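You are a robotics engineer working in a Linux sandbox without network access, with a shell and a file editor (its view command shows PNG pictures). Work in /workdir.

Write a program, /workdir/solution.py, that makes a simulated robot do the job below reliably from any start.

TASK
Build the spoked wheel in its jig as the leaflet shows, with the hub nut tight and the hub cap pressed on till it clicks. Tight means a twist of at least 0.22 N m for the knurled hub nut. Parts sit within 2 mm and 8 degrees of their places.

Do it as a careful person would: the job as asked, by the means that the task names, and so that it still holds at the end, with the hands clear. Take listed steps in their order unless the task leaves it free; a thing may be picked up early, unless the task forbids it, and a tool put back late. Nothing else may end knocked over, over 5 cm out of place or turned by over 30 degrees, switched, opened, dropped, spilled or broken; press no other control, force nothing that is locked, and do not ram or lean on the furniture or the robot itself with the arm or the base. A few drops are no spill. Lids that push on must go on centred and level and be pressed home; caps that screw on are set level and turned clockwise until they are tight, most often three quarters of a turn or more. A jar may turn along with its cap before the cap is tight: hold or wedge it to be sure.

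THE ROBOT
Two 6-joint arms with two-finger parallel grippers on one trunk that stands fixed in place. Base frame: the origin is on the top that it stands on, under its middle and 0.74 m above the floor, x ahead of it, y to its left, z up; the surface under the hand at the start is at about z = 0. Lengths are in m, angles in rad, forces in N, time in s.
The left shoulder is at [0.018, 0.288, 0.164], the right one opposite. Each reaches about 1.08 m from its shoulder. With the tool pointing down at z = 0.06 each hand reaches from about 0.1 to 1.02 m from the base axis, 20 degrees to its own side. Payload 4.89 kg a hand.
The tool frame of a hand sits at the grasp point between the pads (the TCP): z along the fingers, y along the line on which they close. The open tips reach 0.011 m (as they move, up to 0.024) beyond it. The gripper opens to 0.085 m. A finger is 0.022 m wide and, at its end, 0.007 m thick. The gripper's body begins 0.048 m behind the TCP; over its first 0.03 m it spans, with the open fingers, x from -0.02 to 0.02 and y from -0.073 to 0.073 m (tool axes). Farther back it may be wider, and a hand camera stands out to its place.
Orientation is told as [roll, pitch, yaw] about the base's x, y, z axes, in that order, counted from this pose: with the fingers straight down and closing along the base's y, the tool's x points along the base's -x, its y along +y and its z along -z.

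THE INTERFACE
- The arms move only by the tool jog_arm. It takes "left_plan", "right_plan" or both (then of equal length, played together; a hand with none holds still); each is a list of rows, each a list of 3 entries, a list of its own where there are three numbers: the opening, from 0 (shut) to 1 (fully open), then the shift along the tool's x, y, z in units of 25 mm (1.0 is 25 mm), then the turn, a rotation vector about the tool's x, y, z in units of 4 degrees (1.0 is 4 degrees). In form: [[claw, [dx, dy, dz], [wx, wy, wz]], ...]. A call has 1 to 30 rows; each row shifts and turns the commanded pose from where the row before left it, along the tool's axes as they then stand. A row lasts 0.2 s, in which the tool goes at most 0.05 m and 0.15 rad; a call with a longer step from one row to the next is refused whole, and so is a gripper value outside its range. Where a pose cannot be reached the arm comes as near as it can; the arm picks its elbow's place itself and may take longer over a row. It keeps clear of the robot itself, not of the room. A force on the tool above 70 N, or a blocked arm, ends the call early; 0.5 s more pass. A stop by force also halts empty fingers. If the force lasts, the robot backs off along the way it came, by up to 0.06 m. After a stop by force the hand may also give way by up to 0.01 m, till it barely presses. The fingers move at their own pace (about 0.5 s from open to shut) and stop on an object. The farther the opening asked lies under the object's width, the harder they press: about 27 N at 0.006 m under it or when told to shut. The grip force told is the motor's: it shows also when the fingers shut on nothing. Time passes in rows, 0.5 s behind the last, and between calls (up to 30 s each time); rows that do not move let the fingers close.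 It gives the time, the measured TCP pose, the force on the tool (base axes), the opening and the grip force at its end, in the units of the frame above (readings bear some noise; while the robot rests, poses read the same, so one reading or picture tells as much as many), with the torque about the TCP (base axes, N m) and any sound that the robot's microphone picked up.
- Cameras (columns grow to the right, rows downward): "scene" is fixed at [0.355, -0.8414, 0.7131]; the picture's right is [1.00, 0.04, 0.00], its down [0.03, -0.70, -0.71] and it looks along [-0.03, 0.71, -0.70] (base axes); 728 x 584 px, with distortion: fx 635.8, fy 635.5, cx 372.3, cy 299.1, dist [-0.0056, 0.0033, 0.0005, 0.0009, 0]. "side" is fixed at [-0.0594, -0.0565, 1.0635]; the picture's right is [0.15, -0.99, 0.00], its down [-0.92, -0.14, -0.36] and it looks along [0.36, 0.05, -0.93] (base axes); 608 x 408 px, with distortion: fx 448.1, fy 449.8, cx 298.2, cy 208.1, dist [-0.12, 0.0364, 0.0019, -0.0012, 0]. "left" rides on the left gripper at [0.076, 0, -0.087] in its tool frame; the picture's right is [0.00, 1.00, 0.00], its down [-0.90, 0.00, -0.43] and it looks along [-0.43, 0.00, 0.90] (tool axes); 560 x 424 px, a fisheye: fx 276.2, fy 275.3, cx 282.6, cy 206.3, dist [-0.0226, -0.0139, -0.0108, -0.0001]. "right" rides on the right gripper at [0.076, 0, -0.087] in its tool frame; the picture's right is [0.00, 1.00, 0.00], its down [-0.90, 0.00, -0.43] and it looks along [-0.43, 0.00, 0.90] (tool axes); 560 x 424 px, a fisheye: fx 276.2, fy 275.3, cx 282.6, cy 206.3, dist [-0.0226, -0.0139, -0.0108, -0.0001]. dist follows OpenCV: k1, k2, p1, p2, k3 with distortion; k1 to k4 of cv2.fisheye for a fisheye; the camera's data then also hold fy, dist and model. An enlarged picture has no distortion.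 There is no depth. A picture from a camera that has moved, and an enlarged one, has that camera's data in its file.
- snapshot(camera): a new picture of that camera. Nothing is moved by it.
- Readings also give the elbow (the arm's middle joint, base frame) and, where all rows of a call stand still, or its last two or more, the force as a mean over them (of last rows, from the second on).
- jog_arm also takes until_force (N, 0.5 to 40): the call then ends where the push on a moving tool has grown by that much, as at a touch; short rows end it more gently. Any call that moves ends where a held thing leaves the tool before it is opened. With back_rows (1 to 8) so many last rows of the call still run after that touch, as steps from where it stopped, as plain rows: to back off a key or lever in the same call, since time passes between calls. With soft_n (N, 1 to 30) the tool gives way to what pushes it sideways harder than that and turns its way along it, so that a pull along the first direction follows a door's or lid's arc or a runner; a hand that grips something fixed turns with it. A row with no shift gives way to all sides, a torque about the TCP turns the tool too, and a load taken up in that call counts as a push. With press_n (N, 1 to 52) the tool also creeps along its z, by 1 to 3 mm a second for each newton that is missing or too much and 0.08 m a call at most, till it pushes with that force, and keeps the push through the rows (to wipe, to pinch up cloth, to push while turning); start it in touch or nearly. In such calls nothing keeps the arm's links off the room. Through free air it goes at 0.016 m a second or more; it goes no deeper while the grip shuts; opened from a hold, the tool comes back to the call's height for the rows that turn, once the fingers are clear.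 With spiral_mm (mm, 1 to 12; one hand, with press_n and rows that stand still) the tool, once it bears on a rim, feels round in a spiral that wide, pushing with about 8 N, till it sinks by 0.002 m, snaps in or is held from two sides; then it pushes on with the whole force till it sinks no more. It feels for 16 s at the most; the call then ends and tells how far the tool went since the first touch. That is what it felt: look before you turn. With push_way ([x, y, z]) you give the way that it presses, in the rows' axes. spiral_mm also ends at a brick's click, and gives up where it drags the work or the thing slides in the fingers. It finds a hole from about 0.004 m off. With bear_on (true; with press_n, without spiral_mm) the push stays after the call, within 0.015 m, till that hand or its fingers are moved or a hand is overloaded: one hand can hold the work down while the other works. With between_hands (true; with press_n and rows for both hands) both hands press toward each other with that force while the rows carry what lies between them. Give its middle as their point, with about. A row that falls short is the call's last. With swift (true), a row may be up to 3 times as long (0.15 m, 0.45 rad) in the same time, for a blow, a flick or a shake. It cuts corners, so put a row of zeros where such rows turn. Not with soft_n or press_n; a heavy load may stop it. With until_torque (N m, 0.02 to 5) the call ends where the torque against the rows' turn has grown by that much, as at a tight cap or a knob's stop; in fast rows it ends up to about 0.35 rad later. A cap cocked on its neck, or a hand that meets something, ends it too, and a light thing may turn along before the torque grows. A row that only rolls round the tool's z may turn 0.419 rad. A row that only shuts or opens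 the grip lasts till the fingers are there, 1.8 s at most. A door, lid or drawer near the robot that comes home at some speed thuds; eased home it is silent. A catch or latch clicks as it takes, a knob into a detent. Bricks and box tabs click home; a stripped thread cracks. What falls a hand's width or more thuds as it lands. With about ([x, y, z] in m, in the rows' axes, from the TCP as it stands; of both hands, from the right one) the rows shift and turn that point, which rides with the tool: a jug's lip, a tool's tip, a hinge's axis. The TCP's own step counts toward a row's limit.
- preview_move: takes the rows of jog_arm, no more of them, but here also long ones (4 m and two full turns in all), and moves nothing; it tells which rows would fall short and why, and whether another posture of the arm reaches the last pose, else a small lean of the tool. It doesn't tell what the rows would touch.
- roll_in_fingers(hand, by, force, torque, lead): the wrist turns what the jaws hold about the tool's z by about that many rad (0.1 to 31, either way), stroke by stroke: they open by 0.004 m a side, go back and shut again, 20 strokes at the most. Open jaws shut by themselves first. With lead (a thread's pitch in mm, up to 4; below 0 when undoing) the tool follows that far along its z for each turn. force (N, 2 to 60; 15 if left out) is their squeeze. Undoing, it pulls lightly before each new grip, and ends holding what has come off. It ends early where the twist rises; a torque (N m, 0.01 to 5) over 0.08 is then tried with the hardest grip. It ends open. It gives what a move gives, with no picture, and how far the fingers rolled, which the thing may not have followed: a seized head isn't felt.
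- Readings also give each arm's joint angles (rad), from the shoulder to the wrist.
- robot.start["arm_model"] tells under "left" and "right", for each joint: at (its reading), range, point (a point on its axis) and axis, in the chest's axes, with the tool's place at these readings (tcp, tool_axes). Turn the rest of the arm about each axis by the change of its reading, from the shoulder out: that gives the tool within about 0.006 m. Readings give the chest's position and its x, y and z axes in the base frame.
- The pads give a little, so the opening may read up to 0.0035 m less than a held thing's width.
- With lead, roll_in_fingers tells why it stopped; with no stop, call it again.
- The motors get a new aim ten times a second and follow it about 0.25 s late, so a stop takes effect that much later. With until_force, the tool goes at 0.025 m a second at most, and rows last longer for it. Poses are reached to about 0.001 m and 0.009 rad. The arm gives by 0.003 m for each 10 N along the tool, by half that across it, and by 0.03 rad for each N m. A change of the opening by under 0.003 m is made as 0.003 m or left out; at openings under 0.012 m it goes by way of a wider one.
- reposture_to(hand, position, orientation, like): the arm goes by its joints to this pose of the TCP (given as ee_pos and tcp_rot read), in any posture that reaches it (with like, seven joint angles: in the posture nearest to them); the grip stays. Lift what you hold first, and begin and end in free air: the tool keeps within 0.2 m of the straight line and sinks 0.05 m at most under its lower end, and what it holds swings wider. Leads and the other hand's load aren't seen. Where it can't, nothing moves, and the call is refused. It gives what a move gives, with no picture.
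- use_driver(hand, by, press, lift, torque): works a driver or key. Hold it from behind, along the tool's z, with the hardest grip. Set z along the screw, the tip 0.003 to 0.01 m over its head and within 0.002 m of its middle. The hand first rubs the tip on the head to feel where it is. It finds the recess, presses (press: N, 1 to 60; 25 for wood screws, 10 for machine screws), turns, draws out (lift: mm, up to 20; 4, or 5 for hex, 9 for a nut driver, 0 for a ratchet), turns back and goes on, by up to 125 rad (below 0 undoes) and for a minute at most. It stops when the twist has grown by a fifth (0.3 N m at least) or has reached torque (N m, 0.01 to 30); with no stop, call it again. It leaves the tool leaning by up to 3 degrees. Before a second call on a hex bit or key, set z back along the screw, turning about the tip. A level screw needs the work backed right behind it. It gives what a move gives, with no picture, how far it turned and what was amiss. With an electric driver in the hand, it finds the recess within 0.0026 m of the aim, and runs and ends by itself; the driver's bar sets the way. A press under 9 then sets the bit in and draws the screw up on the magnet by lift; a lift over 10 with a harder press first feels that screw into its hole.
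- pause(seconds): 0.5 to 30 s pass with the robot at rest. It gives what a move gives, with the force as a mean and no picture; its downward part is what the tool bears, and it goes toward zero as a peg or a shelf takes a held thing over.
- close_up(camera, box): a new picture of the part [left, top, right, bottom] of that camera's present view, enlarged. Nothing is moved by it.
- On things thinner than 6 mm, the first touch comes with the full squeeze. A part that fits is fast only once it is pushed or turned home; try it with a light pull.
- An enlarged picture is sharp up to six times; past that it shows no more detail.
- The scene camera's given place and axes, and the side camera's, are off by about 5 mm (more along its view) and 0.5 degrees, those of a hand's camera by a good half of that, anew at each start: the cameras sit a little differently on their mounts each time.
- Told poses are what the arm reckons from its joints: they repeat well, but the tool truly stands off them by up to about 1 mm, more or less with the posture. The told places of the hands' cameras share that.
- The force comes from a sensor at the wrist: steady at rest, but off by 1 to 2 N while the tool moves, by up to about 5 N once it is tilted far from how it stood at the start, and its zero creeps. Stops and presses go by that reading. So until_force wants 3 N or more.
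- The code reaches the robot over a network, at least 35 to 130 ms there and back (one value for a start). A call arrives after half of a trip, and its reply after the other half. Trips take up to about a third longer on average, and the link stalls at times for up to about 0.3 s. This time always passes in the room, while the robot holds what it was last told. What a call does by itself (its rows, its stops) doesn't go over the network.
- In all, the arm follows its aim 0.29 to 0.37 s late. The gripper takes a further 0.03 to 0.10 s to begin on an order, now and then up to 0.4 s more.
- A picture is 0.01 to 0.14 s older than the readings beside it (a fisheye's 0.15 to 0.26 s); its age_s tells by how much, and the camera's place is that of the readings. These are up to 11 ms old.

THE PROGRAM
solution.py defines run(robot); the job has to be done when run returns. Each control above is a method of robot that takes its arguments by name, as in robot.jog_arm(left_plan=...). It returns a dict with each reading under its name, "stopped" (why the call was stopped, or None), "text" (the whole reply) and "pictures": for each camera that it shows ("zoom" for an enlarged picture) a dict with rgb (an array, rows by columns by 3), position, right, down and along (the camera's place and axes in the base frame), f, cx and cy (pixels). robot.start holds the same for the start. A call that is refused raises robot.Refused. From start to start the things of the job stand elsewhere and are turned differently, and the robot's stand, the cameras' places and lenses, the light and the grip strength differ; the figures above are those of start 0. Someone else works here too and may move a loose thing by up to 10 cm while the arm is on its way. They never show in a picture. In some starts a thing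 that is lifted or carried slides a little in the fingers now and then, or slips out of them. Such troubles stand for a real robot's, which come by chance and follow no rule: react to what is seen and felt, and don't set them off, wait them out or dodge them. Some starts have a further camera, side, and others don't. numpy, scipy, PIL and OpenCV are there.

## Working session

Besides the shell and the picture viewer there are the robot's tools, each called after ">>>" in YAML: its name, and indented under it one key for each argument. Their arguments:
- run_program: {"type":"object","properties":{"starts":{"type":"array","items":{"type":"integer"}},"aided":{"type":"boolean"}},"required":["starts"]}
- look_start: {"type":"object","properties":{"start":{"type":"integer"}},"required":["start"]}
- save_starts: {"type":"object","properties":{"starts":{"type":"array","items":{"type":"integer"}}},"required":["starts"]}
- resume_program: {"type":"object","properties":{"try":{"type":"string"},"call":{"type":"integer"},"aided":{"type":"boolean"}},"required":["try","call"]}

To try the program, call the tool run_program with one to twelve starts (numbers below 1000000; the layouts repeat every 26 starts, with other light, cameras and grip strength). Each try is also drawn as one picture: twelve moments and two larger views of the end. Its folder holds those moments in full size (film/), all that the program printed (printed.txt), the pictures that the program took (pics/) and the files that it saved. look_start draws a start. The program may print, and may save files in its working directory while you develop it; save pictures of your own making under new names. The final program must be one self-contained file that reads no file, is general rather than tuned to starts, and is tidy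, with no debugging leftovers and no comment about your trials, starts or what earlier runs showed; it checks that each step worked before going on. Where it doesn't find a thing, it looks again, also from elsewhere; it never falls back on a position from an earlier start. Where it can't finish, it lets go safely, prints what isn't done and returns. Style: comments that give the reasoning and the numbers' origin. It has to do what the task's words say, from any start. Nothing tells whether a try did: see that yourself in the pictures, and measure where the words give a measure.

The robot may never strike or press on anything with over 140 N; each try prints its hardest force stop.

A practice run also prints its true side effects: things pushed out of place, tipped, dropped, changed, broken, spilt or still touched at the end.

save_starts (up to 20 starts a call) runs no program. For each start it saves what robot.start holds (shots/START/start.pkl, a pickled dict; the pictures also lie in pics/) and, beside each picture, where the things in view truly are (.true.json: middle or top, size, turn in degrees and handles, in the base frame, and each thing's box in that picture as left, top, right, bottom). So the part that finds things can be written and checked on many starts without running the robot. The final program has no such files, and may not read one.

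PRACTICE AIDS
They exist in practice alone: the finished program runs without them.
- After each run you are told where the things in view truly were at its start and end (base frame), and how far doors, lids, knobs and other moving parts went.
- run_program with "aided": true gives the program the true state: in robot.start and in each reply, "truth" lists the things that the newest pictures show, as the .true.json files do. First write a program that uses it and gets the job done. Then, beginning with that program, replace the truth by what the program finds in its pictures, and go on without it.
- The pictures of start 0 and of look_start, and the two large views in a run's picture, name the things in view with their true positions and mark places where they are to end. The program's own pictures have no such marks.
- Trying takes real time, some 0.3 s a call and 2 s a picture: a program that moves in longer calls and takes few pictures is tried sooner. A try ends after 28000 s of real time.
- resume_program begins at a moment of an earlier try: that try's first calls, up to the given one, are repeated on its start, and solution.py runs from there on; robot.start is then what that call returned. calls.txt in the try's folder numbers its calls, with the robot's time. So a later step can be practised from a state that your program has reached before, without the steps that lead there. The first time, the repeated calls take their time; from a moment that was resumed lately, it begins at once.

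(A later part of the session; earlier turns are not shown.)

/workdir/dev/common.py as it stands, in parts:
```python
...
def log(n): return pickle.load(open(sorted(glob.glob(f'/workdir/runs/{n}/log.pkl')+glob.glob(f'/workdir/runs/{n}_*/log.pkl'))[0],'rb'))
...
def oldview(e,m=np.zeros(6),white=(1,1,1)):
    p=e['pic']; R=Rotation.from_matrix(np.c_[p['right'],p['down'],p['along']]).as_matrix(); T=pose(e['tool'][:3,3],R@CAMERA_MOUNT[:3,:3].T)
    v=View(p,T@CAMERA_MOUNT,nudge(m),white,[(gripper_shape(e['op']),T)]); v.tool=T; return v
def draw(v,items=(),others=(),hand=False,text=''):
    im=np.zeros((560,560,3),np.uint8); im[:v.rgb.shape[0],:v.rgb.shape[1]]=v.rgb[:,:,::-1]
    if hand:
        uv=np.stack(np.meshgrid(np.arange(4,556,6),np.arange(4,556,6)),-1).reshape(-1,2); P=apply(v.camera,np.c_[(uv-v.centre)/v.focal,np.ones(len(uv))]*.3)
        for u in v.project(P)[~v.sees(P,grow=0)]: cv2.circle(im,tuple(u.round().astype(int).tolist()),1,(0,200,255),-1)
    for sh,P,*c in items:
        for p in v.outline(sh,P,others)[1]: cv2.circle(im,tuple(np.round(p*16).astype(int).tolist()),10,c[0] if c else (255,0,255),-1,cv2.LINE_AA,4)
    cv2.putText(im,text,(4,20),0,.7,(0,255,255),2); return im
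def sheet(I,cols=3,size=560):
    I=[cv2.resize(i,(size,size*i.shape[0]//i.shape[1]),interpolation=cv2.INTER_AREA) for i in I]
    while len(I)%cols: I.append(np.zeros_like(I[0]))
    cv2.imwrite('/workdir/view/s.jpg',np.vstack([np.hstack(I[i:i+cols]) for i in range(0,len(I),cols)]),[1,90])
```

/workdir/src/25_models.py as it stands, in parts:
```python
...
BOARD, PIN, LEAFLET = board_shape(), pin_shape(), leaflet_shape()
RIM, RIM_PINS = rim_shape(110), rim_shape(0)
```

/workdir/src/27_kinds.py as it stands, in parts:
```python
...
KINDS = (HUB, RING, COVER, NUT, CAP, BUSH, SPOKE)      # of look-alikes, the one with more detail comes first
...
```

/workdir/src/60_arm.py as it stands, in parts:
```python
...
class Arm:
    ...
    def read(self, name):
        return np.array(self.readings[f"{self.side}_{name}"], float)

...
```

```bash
        """Looks whether the part, let go, lies as it should. Its seat has under 1 mm of play."""
        arm, kind = self.arm, part.kind
        arm.move(straight(arm.tool, raised(arm.tool, CRUISE)))
        arm.claw = max(arm.claw, 0.05)
        self.go(self.over_wheel(arm.tool))
        seat = min(self.seats(step), key=lambda s: norm(rotvec(inv(part.place) @ s)))
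        part.place = seat = pose((*seat[:2, 3], height * MM), seat[:3, :3])
        views = [arm.close_up(part.middle, kind.shape.radius + 10 * MM)]
        part.place, score = locate(views, kind, seat, 4 * MM, 0.15, self.bench.things(part))
        if score < 0.3:
            raise Lost(part, "is not in its seat")
        if norm(apply(part.place, kind.shape.corners) - apply(seat, kind.shape.corners)).max() > 1.9 * MM:
            raise Trouble(f"the {kind.name} lies askew in its seat")

    def steady_rim(self, helper):
        """Makes the helper press on the rim, which lies loose in the jig, with its shut fingertips."""
        bench = self.bench
        sweep = Shape()         # the room that the other hand needs while it turns the nut
        sweep.tube(0, 80, 95, 400)
        sweep.tube(0, 115, 145, 215)
        helper.claw, tools = 0.0, []
        for bearing, lean in product(np.radians(np.arange(30, 151, 15)), (0.7, 0.8)):
            # Leaning outward with the camera underneath, the fingertips' outer edge is their lowest.
            outward = -bearing * MIRROR[helper.side][1, 1]
            point = apply(shift(*bench.rim[:3, 3]) @ turn(z=outward), (RIM_RADIUS + MM, 0, RIM_TOP + 12 * MM))
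            tools.append(fingers_down(*point, outward + np.pi, -lean) @ shift(-10 * MM, 0, -tip_reach(0)))
        rooms = bench.room(helper.side, tools, 0.0, more=[(sweep, bench.rim)])
        sideways = [abs(tool[1, 2]) for tool in tools]
        order = np.argsort(-np.minimum(rooms, 6 * MM) - np.multiply(sideways, MM))
        above = self.go(*[tools[k] for k in order if rooms[k] > 0], arm=helper)
        helper.settle(above)
        helper.touch(shift(z=-20 * MM) @ above)
        helper.follow([helper.tool] * 6, press_n=15, bear_on=True, push_way=(-above[2, :3]).tolist())
        return above

    def tighten_nut(self):
        """Runs the nut, which the hand holds on the start of its thread, down and tight."""
        arm, helper = self.arm, self.arms[OTHER[self.arm.side]]
        arm.let_go()
        at_nut = arm.tool[:3, 3]
        self.use(helper.side)
        above = self.steady_rim(helper)
        self.arm = arm
        try:
            arm.unpark()
            tools = [fingers_down(*at_nut[:2], CRUISE, np.pi / 2 * MIRROR[arm.side][1, 1] + a) for a in (0, 0.4, -0.4)]
            target = pose(at_nut, self.go(*tools)[:3, :3])
            arm.settle(shift(z=15 * MM) @ target)
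            arm.touch(target)
            rolled = 0.0
            while rolled < 30:      # the thread has 5 mm to go at a pitch of 1.5 mm, which is 20 rad
                arm.readings.update(self.robot.roll_in_fingers(hand=arm.side, by=min(12, 30.1 - rolled), lead=1.5,
                                                               torque=NUT_TWIST))
                rolled += max(abs(arm.readings["fingers rolled"]), 1)
                if "torque" in str(arm.readings["stopped"]):
                    break
            else:
                raise Trouble("the nut doesn't get tight")
        finally:
            arm.claw = NUT.width + 20 * MM
            arm.move(straight(arm.tool, raised(arm.tool, CRUISE)))
            helper.move(straight(helper.tool, shift(z=0.02) @ above))
            self.go(arm.ready)
            self.go(helper.ready, arm=helper)
            helper.park()

    def press_cap(self, cap):
        """Presses on the cap's crown with the shut fingertips till it clicks."""
        arm = self.arm
        crown = apply(cap.place, (0, 0, 22.5 * MM))
        on_crown = fingers_down(*crown, yaw_of(arm.tool @ FINGERS_DOWN)) @ shift(z=-tip_reach(0))
        arm.move(straight(arm.tool, raised(arm.tool, on_crown[2, 3] + 8 * MM)))
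        arm.grip(0)
        arm.settle(shift(z=6 * MM) @ on_crown)
        arm.touch(shift(z=-4 * MM) @ on_crown, force=4)
        clicked = arm.readings["heard"]
        for force in (20, 35, 52):      # push fits take 5 to 45 N
            if not clicked:
                arm.follow([arm.tool] * 8, press_n=force)
                clicked = arm.readings["heard"]
        arm.settle(raised(arm.tool, CRUISE + 0.01))
        if not clicked:
            raise Trouble("the cap did not click")

    def do_step(self, step):
        part, height = self.fetch(step), step.height
        self.set_in(step)
        if step.kind is NUT:
            self.tighten_nut()
            height = 56.5
        else:
            self.arm.let_go()
        if step.kind is CAP:
            self.press_cap(part)
            height = 69.5
        self.check_seat(part, step, height)
        part.built = True

    def do(self):
        for arm in self.arms.values():
            arm.move(through(arm.tool, raised(arm.tool, arm.ready[2, 3]), arm.ready))
            if arm is not self.arm:
                arm.park()
        self.survey()
        setbacks = 0
        while self.to_do:
            try:
                self.do_step(self.to_do[0])
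                self.to_do.pop(0)
                setbacks = 0
            except Trouble as trouble:
                print(f"{self.to_do[0].name}: {trouble}")
                setbacks += 1
                if setbacks > 2:
                    raise
                if isinstance(trouble, Lost):
                    self.bench.parts.remove(trouble.part)
                    self.look_round(trouble.part.middle)
                elif self.arm.part:
                    self.set_down(0.0)


def run(robot):
    job = Job(robot)
    try:
        job.do()
    except Trouble:
        print("Not done:", ", ".join(step.name for step in job.to_do))
    job.go(job.arm.ready)
E
cat > dev/trace.py <<'E'


# ---- DEV ONLY
import pickle,traceback,time,functools,builtins
np.set_printoptions(precision=1,suppress=True,linewidth=200)
LOG=[]; TR=[]; _run=run; STACK=[]; CUR={}
def note(*a): TR.append(f"{CUR.get('t',0):6.1f} "+' '.join(map(str,a)))
def print(*a): note('!!',*a); builtins.print(f"{CUR.get('t',0):.0f}",*a)
def nm(shape): return next((k.name for k in KINDS if k.shape is shape),None) or next(n for n in('RIM','PIN','RIM_PINS') if globals()[n] is shape)
def fmt(T): return f"{T[:3,3]*1e3} yaw {np.degrees(yaw_of(T)):.1f} tilt {np.degrees(tilt_of(T)):.1f}"
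def traced(cls,name,after=None,quiet=False):
    if not hasattr(cls,name): return
    f=getattr(cls,name)
    def g(self,*a,**k):
        STACK.append(name)
        if not quiet: note(name,*[getattr(x,'name',None) or (x.kind.name+' '+fmt(x.place) if isinstance(x,Part) else x if isinstance(x,(str,float)) else '') for x in a])
        try:
            r=f(self,*a,**k)
            if after: after(self,r,*a)
            return r
        finally: STACK.pop()
    setattr(cls,name,g)
_view=Arm.view
def view(self,p):
    v=_view(self,p); v.entry=dict(tag=STACK[-1] if STACK else '',t=CUR.get('t'),hand=self.side,pic={**p,'rgb':cv2.imencode('.png',np.ascontiguousarray(p['rgb']))[1]},tool=self.tool,op=float(self.read('opening')),white=self.white,mount=self.mount_error,fits=[],hold=self.hold if self.part else None,truth=CUR.get('truth'),
      parts=[(q.kind.name,q.place.copy(),q.built) for q in CUR['job'].bench.parts] if CUR['job'].bench else []); v.idx=len(LOG); LOG.append(v.entry); return v
Arm.view=view
_fit=fit
def fit(views,shape,place,spread,reach=2*MM,others=(),*a,**k):
    r=_fit(views,shape,place,spread,reach,others,*a,**k)
    if 'find_missing' not in STACK and 'hunt' not in STACK:
        s=support(views,shape,r,others); kind=next((k for k in KINDS if k.shape is shape),None)
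        for v in views: v.entry['fits'].append((nm(shape),r,s,place)); v.entry['camera']=v.camera
        note(f"    #{views[-1].idx} {STACK[-1]} {nm(shape)} {fmt(r)} sup {s:.2f}",f"tint {tint_match(views[0],kind,r,others):.2f}" if kind else '')
    return r
for n in('do_step','survey','look_round','set_down','tighten_nut','press_cap','steady_rim','hunt'): traced(Job,n)
for n in('look_at','look_at_wheel','check_seat'): traced(Job,n,quiet=True)
traced(Job,'take',lambda s,g,*a: note('  took',g.side,fmt(g.tool@FINGERS_DOWN),g.set_down,f'cost {g.cost:.1f} op',s.arm.read('opening'),s.arm.read('gripper_force')))
traced(Job,'calibrate',lambda s,r: note('  mount',s.arm.mount_error[:3,3]*1e3,rotvec(s.arm.mount_error)*1e3))
traced(Job,'set_in',lambda s,r,step: note('  seated',fmt(s.arm.part.place),f'short {s.arm.part.place[2,3]*1e3-step.height:.1f}'),quiet=True)
traced(Bench,'find_missing',lambda s,r,*a: note('  parts',' '.join(f'{p.kind.name}{(p.middle*1e3).round().astype(int)}' for p in s.parts if not p.built)))
traced(Arm,'touch',lambda s,r,T,*a: note('    touch',bool(r),(s.tool-T)[:3,3]*1e3,'F',s.read('contact_force')),quiet=True)
_lih=Job.look_in_hand
def lih(self,*a,**k):
    STACK.append('in_hand'); h=self.arm.hold; m=self.arm.part.kind.shape.middle
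    try: r=_lih(self,*a,**k)
    finally: STACK.pop()
    note('  inhand',(apply(self.arm.hold,m)-apply(h,m))*1e3,np.degrees(rotvec(self.arm.hold@inv(h)))); return r
Job.look_in_hand=lih
_init=Job.__init__
def init(self,robot): CUR['job']=self; self.bench=None; _init(self,robot)
Job.__init__=init
class Spy:
    def __init__(s,r): s.r=r; s.start=r.start; s.Refused=r.Refused
    def __getattr__(s,n):
        def g(**k):
            r=getattr(s.r,n)(**k); CUR['t']=r.get('t',CUR.get('t',0)); CUR['n']=CUR.get('n',0)+1
            if r.get('truth'): CUR['truth']=r['truth']
            if r.get('heard') or (r.get('stopped') and 'as much as was asked' not in r['stopped']) or n=='roll_in_fingers' or 'press_n' in k or 'until_torque' in k:
                h=k.get('hand') or ('left' if 'left_plan' in k else 'right')
                note('    *',n,CUR['n'],{a:b for a,b in k.items() if 'plan' not in a and a!='push_way'},'|',r.get('stopped'),'|',r.get('heard'),r.get('fingers rolled',''),np.array(r[h+'_ee_pos'])*1e3,r[h+'_contact_force'],r[h+'_wrist_torque'],r[h+'_opening'])
            if n=='preview_move' and 'fall short' in r['text']: note('    preview',r['text'][r['text'].index('fall short'):][:150].replace('\n',' '))
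            return r
        return g
def run(robot):
    try: _run(Spy(robot))
    except Exception: print(traceback.format_exc())
    finally:
        b=CUR['job'].bench
        print('END left',len(CUR['job'].to_do),'cpu',round(time.process_time()))
        open('trace.txt','w').write('\n'.join(TR)+'\n'); pickle.dump(LOG,open('log.pkl','wb'))
        if b: pickle.dump({k:v for k,v in b.__dict__.items() if isinstance(v,np.ndarray)},open('bench.pkl','wb'))
E
cat > build.sh <<'E'
#!/bin/bash
cd /workdir; cat src/[1-9]*.py > solution.py; for f in "$@"; do cat dev/$f.py >> solution.py; done; python3 -c "import ast;ast.parse(open('solution.py').read())"; python3 -m pyflakes solution.py 2>/dev/null | head; wc -l solution.py
E
chmod +x build.sh; ./build.sh trace; python3 -c "import solution"; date
```

```text
1679 solution.py
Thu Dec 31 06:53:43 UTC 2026
```

>>> run_program:
  starts: [6]

```text
start 6: the program ran to its end; ended at 754 s after 451 calls; force stops 0; side effects: none; picture: runs/020_start6/film.png
truly, at the start (base frame, m): wheel hub middle [0.437, 0.33, 0.031], turned -10.0 degrees; slotted hub ring middle [0.303, 0.384, 0.008], turned -40.0 degrees; hub cover middle [0.366, -0.218, 0.005], turned -155.0 degrees; steel spoke middle [0.185, 0.295, 0.022], turned -25.0 degrees; steel spoke middle [0.169, 0.26, 0.022], turned -25.0 degrees; steel spoke middle [0.153, 0.224, 0.022], turned -24.0 degrees; steel spoke middle [0.137, 0.189, 0.022], turned -23.0 degrees; steel spoke middle [0.121, 0.153, 0.022], turned -24.0 degrees; steel spoke middle [0.184, -0.21, 0.022], turned 8.0 degrees; steel spoke middle [0.188, -0.249, 0.022], turned 6.0 degrees; steel spoke middle [0.193, -0.288, 0.022], turned 5.0 degrees; steel spoke middle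 [0.197, -0.326, 0.022], turned 6.0 degrees; steel spoke middle [0.202, -0.365, 0.022], turned 8.0 degrees; flanged axle bush middle [0.464, -0.27, 0.018], turned 20.0 degrees; knurled hub nut middle [0.408, -0.426, 0.006], turned 128.0 degrees; domed hub cap middle [0.489, -0.208, 0.012], turned -111.0 degrees
truly, at the end (base frame, m): wheel hub middle [0.306, -0.035, 0.046], turned -20.0 degrees; slotted hub ring middle [0.305, -0.036, 0.04], turned -56.0 degrees; hub cover middle [0.306, -0.035, 0.052], turned -157.0 degrees; steel spoke middle [0.367, -0.036, 0.029], turned 0.0 degrees; steel spoke middle [0.257, -0.07, 0.029], turned -144.0 degrees; steel spoke middle [0.258, 0.0, 0.029], turned 144.0 degrees; steel spoke middle [0.325, 0.022, 0.029], turned 72.0 degrees; steel spoke middle [0.324, -0.093, 0.029], turned -72.0 degrees; steel spoke middle [0.288, 0.022, 0.046], turned 108.0 degrees; steel spoke middle [0.247, -0.035, 0.046], turned -180.0 degrees; steel spoke middle [0.355, -0.001, 0.046], turned 36.0 degrees; steel spoke middle [0.355, -0.072, 0.046], turned -35.0 degrees; steel spoke middle [0.287, -0.093, 0.046], turned -107.0 degrees; flanged axle bush middle [0.464, -0.27, 0.018], turned 20.0 degrees; knurled hub nut middle [0.306, -0.035, 0.062], turned -179.0 degrees; domed hub cap middle [0.489, -0.208, 0.012], turned -111.0 degrees
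402 upper spoke 3: the spoke lies askew in its seat
712 bush: the bush is not where it was seen
743 bush: no hand can get at the bush
743 bush: no hand can get at the bush
743 Not done: bush, cap
754 END left 2 cpu 72
```

```bash
cd /workdir; head -62 runs/020_start6/trace.txt | cut -c1-220; echo ...; grep -n -B8 -A3 'askew' runs/020_start6/trace.txt | cut -c1-200; echo ...; sed -n '/do_step cover/,$p' runs/020_start6/trace.txt | cut -c1-260
```

```text
  13.4 survey
  32.6 calibrate
  40.4     #5 calibrate RIM [302.6 -35.6   1.3] yaw 0.0 tilt 0.0 sup 0.91 
  44.7     #6 calibrate RIM [305.8 -38.6   1.1] yaw -0.0 tilt 0.0 sup 0.91 
  48.8     #7 calibrate RIM [308.8 -35.6   1.4] yaw 0.0 tilt 0.1 sup 0.87 
  48.8     #7 calibrate RIM [305.7 -35.7  -0. ] yaw 0.0 tilt 0.0 sup 0.89 
  48.8   mount [2.5 1.4 2.1] [ 1.  -0.5 -0.1]
  48.8 find_missing   0.65
  48.8   parts hub[436 329  31] ring[302 384   8] cover[ 364 -218    4] nut[ 405 -427    5] cap[ 487 -210   10] bush[ 463 -270   16] spoke[136 187  22] spoke[184 294  22] spoke[ 191 -288   22] spoke[168 259  22] spoke[ 1
  48.8 do_step hub
  48.8 take hub [436.2 328.9   0. ] yaw 7.4 tilt 0.0 hub
  76.8     #8 look_at hub [436.7 330.3   0. ] yaw 8.0 tilt 0.0 sup 0.94 tint 1.00
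  76.8     #8 look_at ring [436.7 330.3   0. ] yaw 8.0 tilt 0.0 sup 0.68 tint 1.00
  86.0     touch False [-0.6  0.4  0.4] F [ 0.1 -0.1 -0.3]
  89.0   took right [436.7 330.3  55.8] yaw 90.0 tilt 0.0 None cost 0.1 op 0.0256 35.6
  92.4     #9 in_hand hub [311.3  -2.   90.4] yaw 0.3 tilt 0.4 sup 0.90 tint 1.00
  92.4     #9 in_hand hub [311.3  -2.1  90.3] yaw 0.3 tilt 0.5 sup 0.89 tint 1.00
  92.4   inhand [0.4 0.1 0. ] [-0.   0.   0.1]
  92.4     #10 look_at_wheel RIM [305.8 -35.6   0. ] yaw 0.0 tilt 0.0 sup 0.88 
  92.4     #11 look_at_wheel PIN [305.5 -35.2   0. ] yaw 0.0 tilt 0.0 sup 0.74 
  98.0     touch True [ 0.2 -0.1  4. ] F [ 0.5 -0.2 -2.7]
  98.0   seated [305.4 -35.7  15.5] yaw -0.2 tilt 0.5 short 1.0
 102.2     #12 check_seat hub [305.6 -35.4  14.5] yaw -0.3 tilt 0.0 sup 0.87 tint 1.00
 102.2 do_step lower spoke 1
 102.2 take spoke [216.8 278.9  20. ] yaw -25.3 tilt 0.0 lower spoke 1
 107.4     #13 look_at spoke [217.2 279.4  20. ] yaw -25.5 tilt 0.0 sup 1.00 tint 1.00
 111.3     touch False [0.5 0.  0.2] F [-0.5 -0.4  0.3]
 114.7   took right [184.7 294.9  40.3] yaw 154.5 tilt 0.0 None cost 0.6 op 0.0101 22.9
 118.1     #14 in_hand spoke [304.7 -35.8 123.7] yaw -0.2 tilt 0.2 sup 1.00 tint 0.98
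 118.1     #14 in_hand spoke [304.7 -35.8 123.6] yaw -0.2 tilt 0.1 sup 0.99 tint 0.98
 118.1   inhand [-0.9  0.1 -0. ] [ 0.  -0.   0.2]
 118.1     #15 look_at_wheel RIM [306. -36.   0.] yaw 0.0 tilt 0.0 sup 0.89 
 118.1     #16 look_at_wheel hub [305.5 -36.5  14.5] yaw -0.3 tilt 0.0 sup 0.92 tint 1.00
 122.9     touch True [0.2 0.4 3.1] F [0.1 0.3 0.6]
 122.9   seated [402.3 -35.4  26.5] yaw 0.7 tilt 0.3 short 0.0
 127.9     #17 check_seat spoke [402.5 -35.6  26.5] yaw 0.8 tilt 0.0 sup 0.81 tint 1.00
 127.9 do_step lower spoke 2
 127.9 take spoke [169.7 173.5  20. ] yaw -22.8 tilt 0.0 lower spoke 2
 131.7     #18 look_at spoke [170.2 174.2  20. ] yaw -22.7 tilt 0.0 sup 0.96 tint 1.00
 137.8     touch False [0.2 0.1 0.8] F [ 0.3 -0.4  0. ]
 140.8   took right [137.  188.1  40.3] yaw 157.3 tilt 0.0 None cost 0.8 op 0.0101 25.1
 149.7     #19 in_hand spoke [305.6 -35.  125.1] yaw 72.3 tilt 0.3 sup 0.83 tint 0.99
 149.7     #19 in_hand spoke [305.2 -35.6 123.2] yaw 72.4 tilt 0.3 sup 0.94 tint 0.96
 149.7   inhand [-1.  -0.1  1.8] [-0.  -0.2 -0.1]
 149.7     #20 look_at_wheel RIM [306.1 -35.9   0. ] yaw 0.0 tilt 0.0 sup 0.88 
 149.7     #21 look_at_wheel hub [305.8 -36.6  14.5] yaw -0.4 tilt 0.0 sup 0.91 tint 1.00
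 157.2     touch True [0.  0.2 2.2] F [ 0.  -0.3  0.5]
 157.2   seated [335.5  55.9  25.8] yaw 72.5 tilt 0.1 short -0.7
 162.2     #22 check_seat spoke [336.2  56.7  26.5] yaw 72.2 tilt 0.0 sup 0.87 tint 1.00
 162.2 do_step lower spoke 3
 162.2 take spoke [185.1 208.9  20. ] yaw -23.4 tilt 0.0 lower spoke 3
 167.6     #23 look_at spoke [186.5 209.6  20. ] yaw -23.5 tilt 0.0 sup 0.94 tint 1.00
 171.4     touch False [ 0.5 -0.1 -0.6] F [ 0.  -0.1  0.4]
 174.8   took right [153.5 223.9  40.3] yaw -23.5 tilt 0.0 None cost 0.9 op 0.0101 25.5
 182.6     #24 in_hand spoke [248.7   6.1 124.2] yaw 143.6 tilt 0.1 sup 0.84 tint 0.90
 182.6     #24 in_hand spoke [248.5   6.1 124.6] yaw 143.7 tilt 0.4 sup 0.96 tint 0.92
 182.6   inhand [-0.1  0.  -0.2] [ 0.  -0.4 -0.1]
 182.6     #25 look_at_wheel RIM [305.9 -35.5   0. ] yaw 0.1 tilt 0.0 sup 0.90 
 182.6     #26 look_at_wheel hub [305.3 -35.8  14.5] yaw -0.4 tilt 0.0 sup 0.92 tint 1.00
 189.9     touch True [-0.3 -0.1  2.9] F [-0.2  0.6  1.2]
 189.9   seated [227.7  20.7  26.4] yaw 144.1 tilt 0.1 short -0.1
 194.3     #27 check_seat spoke [227.8  20.   26.5] yaw 144.0 tilt 0.0 sup 0.99 tint 1.00
...
141- 393.4     #57 in_hand spoke [236.3 -34.2 124. ] yaw 179.5 tilt 0.2 sup 0.59 tint 0.68
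142- 393.4     #57 in_hand spoke [234.2 -34.9 122.2] yaw -179.5 tilt 3.7 sup 0.52 tint 0.73
143- 393.4   inhand [ 1.   0.1 -0. ] [ 0.  -0.   0.9]
144- 393.4     #58 look_at_wheel RIM [306.2 -35.1   0. ] yaw 0.2 tilt 0.0 sup 0.76 
145- 393.4     #59 look_at_wheel ring [305.4 -36.1  31. ] yaw 35.9 tilt 0.0 sup 0.79 tint 1.00
146- 398.1     touch True [-0.7  0.2  3.5] F [-1.  -0.9 -0.1]
147- 398.1   seated [209.4 -35.3  43.7] yaw 179.4 tilt 0.2 short 0.5
148- 402.3     #60 check_seat spoke [208.8 -36.5  43.2] yaw -179.5 tilt 0.0 sup 0.94 tint 1.00
149: 402.3 !! upper spoke 3: the spoke lies askew in its seat
150- 402.3 do_step upper spoke 3
151- 402.3 take spoke [208.8 -36.5  43.2] yaw -179.5 tilt 0.0 upper spoke 3
152- 404.4     #61 look_at spoke [208.7 -36.2  43.2] yaw -179.7 tilt 0.0 sup 0.98 tint 1.00
...
 479.7 do_step cover
 479.7 take cover [ 364.5 -218.5   -0. ] yaw -0.0 tilt 0.0 cover
 482.9     #76 look_at cover [ 367.  -217.5   -0. ] yaw 0.0 tilt 0.0 sup 0.70 tint 1.00
 487.1     touch False [ 0.2 -0.2 -0.2] F [-0.6 -0.7 -0.1]
 490.8   took left [ 367.  -217.5   21.3] yaw -60.0 tilt 0.0 None cost 0.3 op 0.0556 35.1
 493.2     #77 in_hand cover [324.6 -65.1 122.6] yaw 0.4 tilt 0.2 sup 0.61 tint 1.00
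 493.2     #77 in_hand cover [325.5 -67.  120.7] yaw 0.5 tilt 4.5 sup 0.60 tint 1.00
 493.2   inhand [-0.5  0.5  0. ] [-0.  0. -0.]
 493.2     #78 look_at_wheel hub [306.8 -35.6  14.5] yaw -0.4 tilt 0.0 sup 0.90 tint 1.00
 500.9     touch True [ 0.7 -0.1  3.3] F [-0.2 -1.   0.4]
 500.9   seated [307.6 -35.6  47.8] yaw 0.4 tilt 0.2 short 0.3
 505.1     #79 check_seat cover [306.8 -36.   47.5] yaw 0.4 tilt 0.0 sup 0.90 tint 1.00
 505.1 do_step nut
 505.1 take nut [ 405.5 -426.5   -0. ] yaw 0.0 tilt 0.0 nut
 531.2     #80 look_at nut [ 407.6 -425.9   -0. ] yaw -0.0 tilt 0.0 sup 0.79 tint 1.00
 535.4     touch False [-0.3  0.5 -0.3] F [ 0.3  0.1 -0.3]
 539.0   took right [ 407.6 -425.9   24.7] yaw -30.0 tilt 0.0 None cost 0.1 op 0.0419 35.0
 543.2     #81 in_hand nut [333.7 -13.5 119.5] yaw 68.0 tilt 0.1 sup 0.81 tint 1.00
 543.2     #81 in_hand nut [333.2 -13.8 120.1] yaw 68.0 tilt 0.6 sup 0.78 tint 1.00
 543.2   inhand [-0.6  0.1  0. ] [-0.  0. -0.]
 543.2     #82 look_at_wheel hub [305.9 -35.4  14.5] yaw -0.4 tilt 0.0 sup 0.96 tint 1.00
 548.0     touch True [0.1 0.4 3.1] F [-0.1  0.6  0.2]
 548.0   seated [306.  -35.   61.4] yaw 68.0 tilt 0.0 short 0.1
 548.0 tighten_nut
 571.2 steady_rim 
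 582.9     touch True [-0.2  0.5  7.8] F [-0.7  0.5 -0.1]
 584.9     * jog_arm 399 {'press_n': 15, 'bear_on': True} | None | None  [306.5  86.5  80.7] [-4.8, 6.8, 12.9] [-0.05, 0.1, 0.03] 0.0
 602.4     touch False [0.1 0.3 0.1] F [0.3 0.  0.3]
 645.2     * roll_in_fingers 407 {'hand': 'right', 'by': 12, 'lead': 1.5, 'torque': 0.35} | None | None 12.008 [305.1 -35.7  84.5] [0.1, 0.3, -0.3] [-0.06, -0.03, -0.01] 0.0616
 682.2     * roll_in_fingers 408 {'hand': 'right', 'by': 12, 'lead': 1.5, 'torque': 0.35} | the twist at the wrist rose to the torque asked for | None 6.196 [305.  -35.3  84.1] [0.1, 0.5, -0.2] [-0.08, 0.0, -0.01] 0.0619
 708.5     #83 check_seat nut [306.3 -35.5  56.5] yaw 67.9 tilt 0.0 sup 0.70 tint 1.00
 708.5 do_step bush
 708.5 take bush [ 462.6 -270.3   -1.5] yaw 0.0 tilt 0.0 bush
 712.2     #84 look_at bush [ 464.7 -270.8   -1.5] yaw -0.0 tilt 0.0 sup 0.97 tint 0.18
 712.2 !! bush: the bush is not where it was seen
 712.2 look_round 
 718.8 find_missing   0.3
 718.8   parts cap[ 487 -210   10]
 718.8 do_step bush
 718.8 survey 
 742.8 find_missing   0.65
 742.8   parts cap[ 487 -210   10]
 742.8 take bush [ 360.5 -554.7   56. ] yaw -180.0 tilt 180.0 bush
 742.8 !! bush: no hand can get at the bush
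 742.8 do_step bush
 742.8 take bush [ 360.5 -554.7   56. ] yaw -180.0 tilt 180.0 bush
 742.8 !! bush: no hand can get at the bush
 742.8 !! Not done: bush, cap
 753.5 !! END left 2 cpu 72
```

View /workdir/runs/020_start6/film.png

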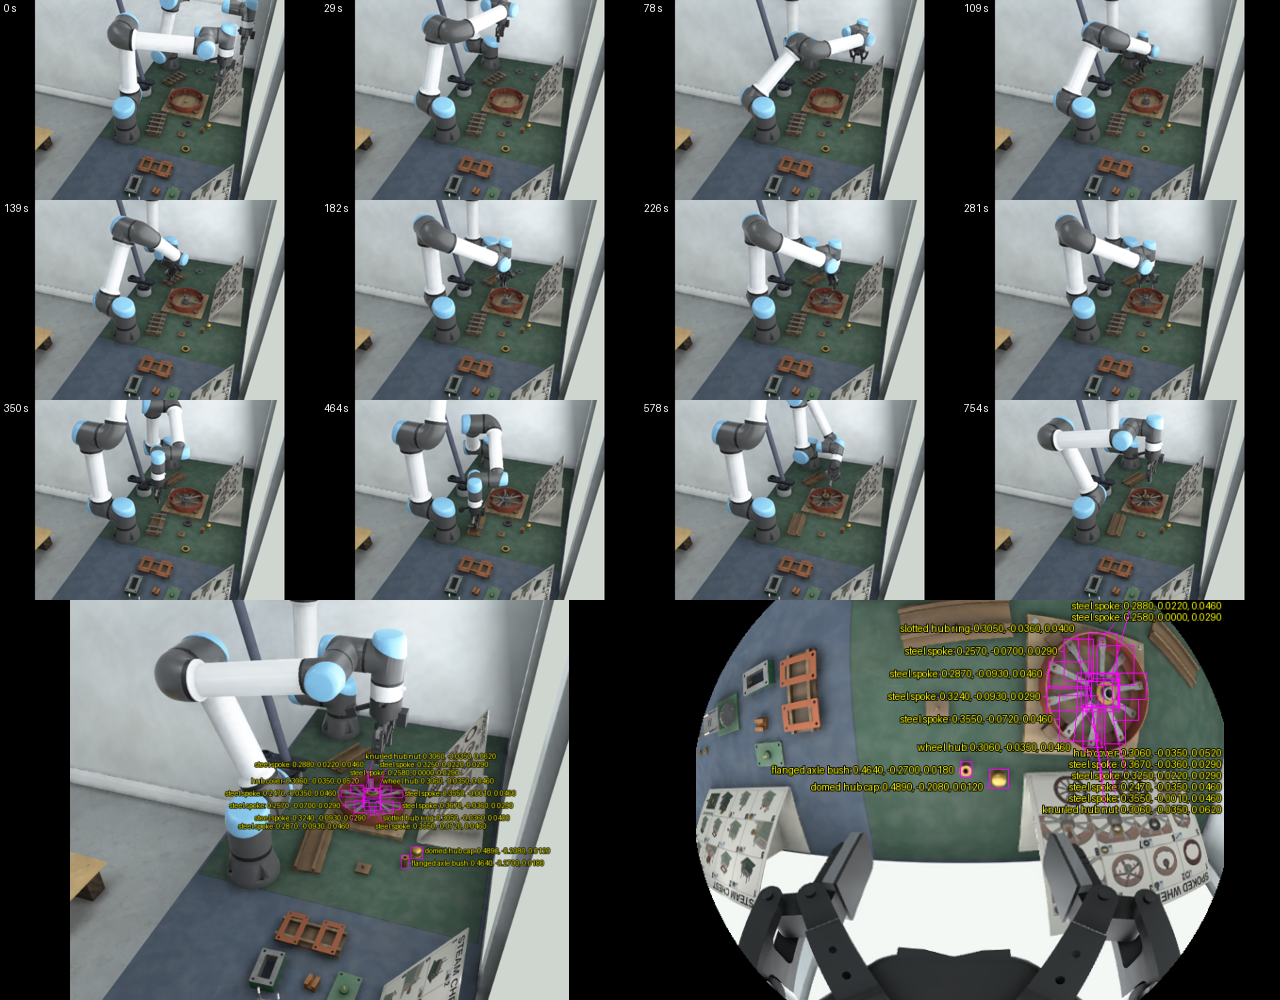

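```bash
cd /workdir && cat >> dev/common.py <<'E'
SH={k.name:k.shape for k in KINDS}; SH.update(RIM=RIM,PIN=PIN); KD={k.name:k for k in KINDS}
def newview(e):
    p={**e['pic'],'rgb':cv2.imdecode(e['pic']['rgb'],1)}; v=oldview({**e,'pic':p},white=e['white']); v.camera=e.get('camera',v.told@e['mount']); return v
E
cat > dev/show.py <<'E'
exec(open('/workdir/dev/common.py').read())
import re
# show.py cols size RUN:idx,idx RUN:tag ...
I=[]
for a in sys.argv[3:]:
    r,w=a.split(':'); L=log(r)
    for i,e in enumerate(L):
        name=e['tag']+'.'+(e['fits'][-1][0] if e['fits'] else '')
        if str(i) in w.split(',') or re.fullmatch(w,name):
            v=newview(e); F=e['fits'][:2] if e['tag']=='in_hand' else e['fits'][:1]
            I.append(draw(v,[(SH[f[0]],f[1],c) for f,c in zip(F,[(255,0,255),(0,255,0)])],text=f"{r[-3:].strip('rt')} #{i} {e['tag']} "+' '.join(f'{f[2]:.2f}' for f in F)))
sheet(I,int(sys.argv[1]),int(sys.argv[2]))
E
python3 dev/show.py 3 520 020:57,76,77,83,84,19
```

```text
(no output)
```

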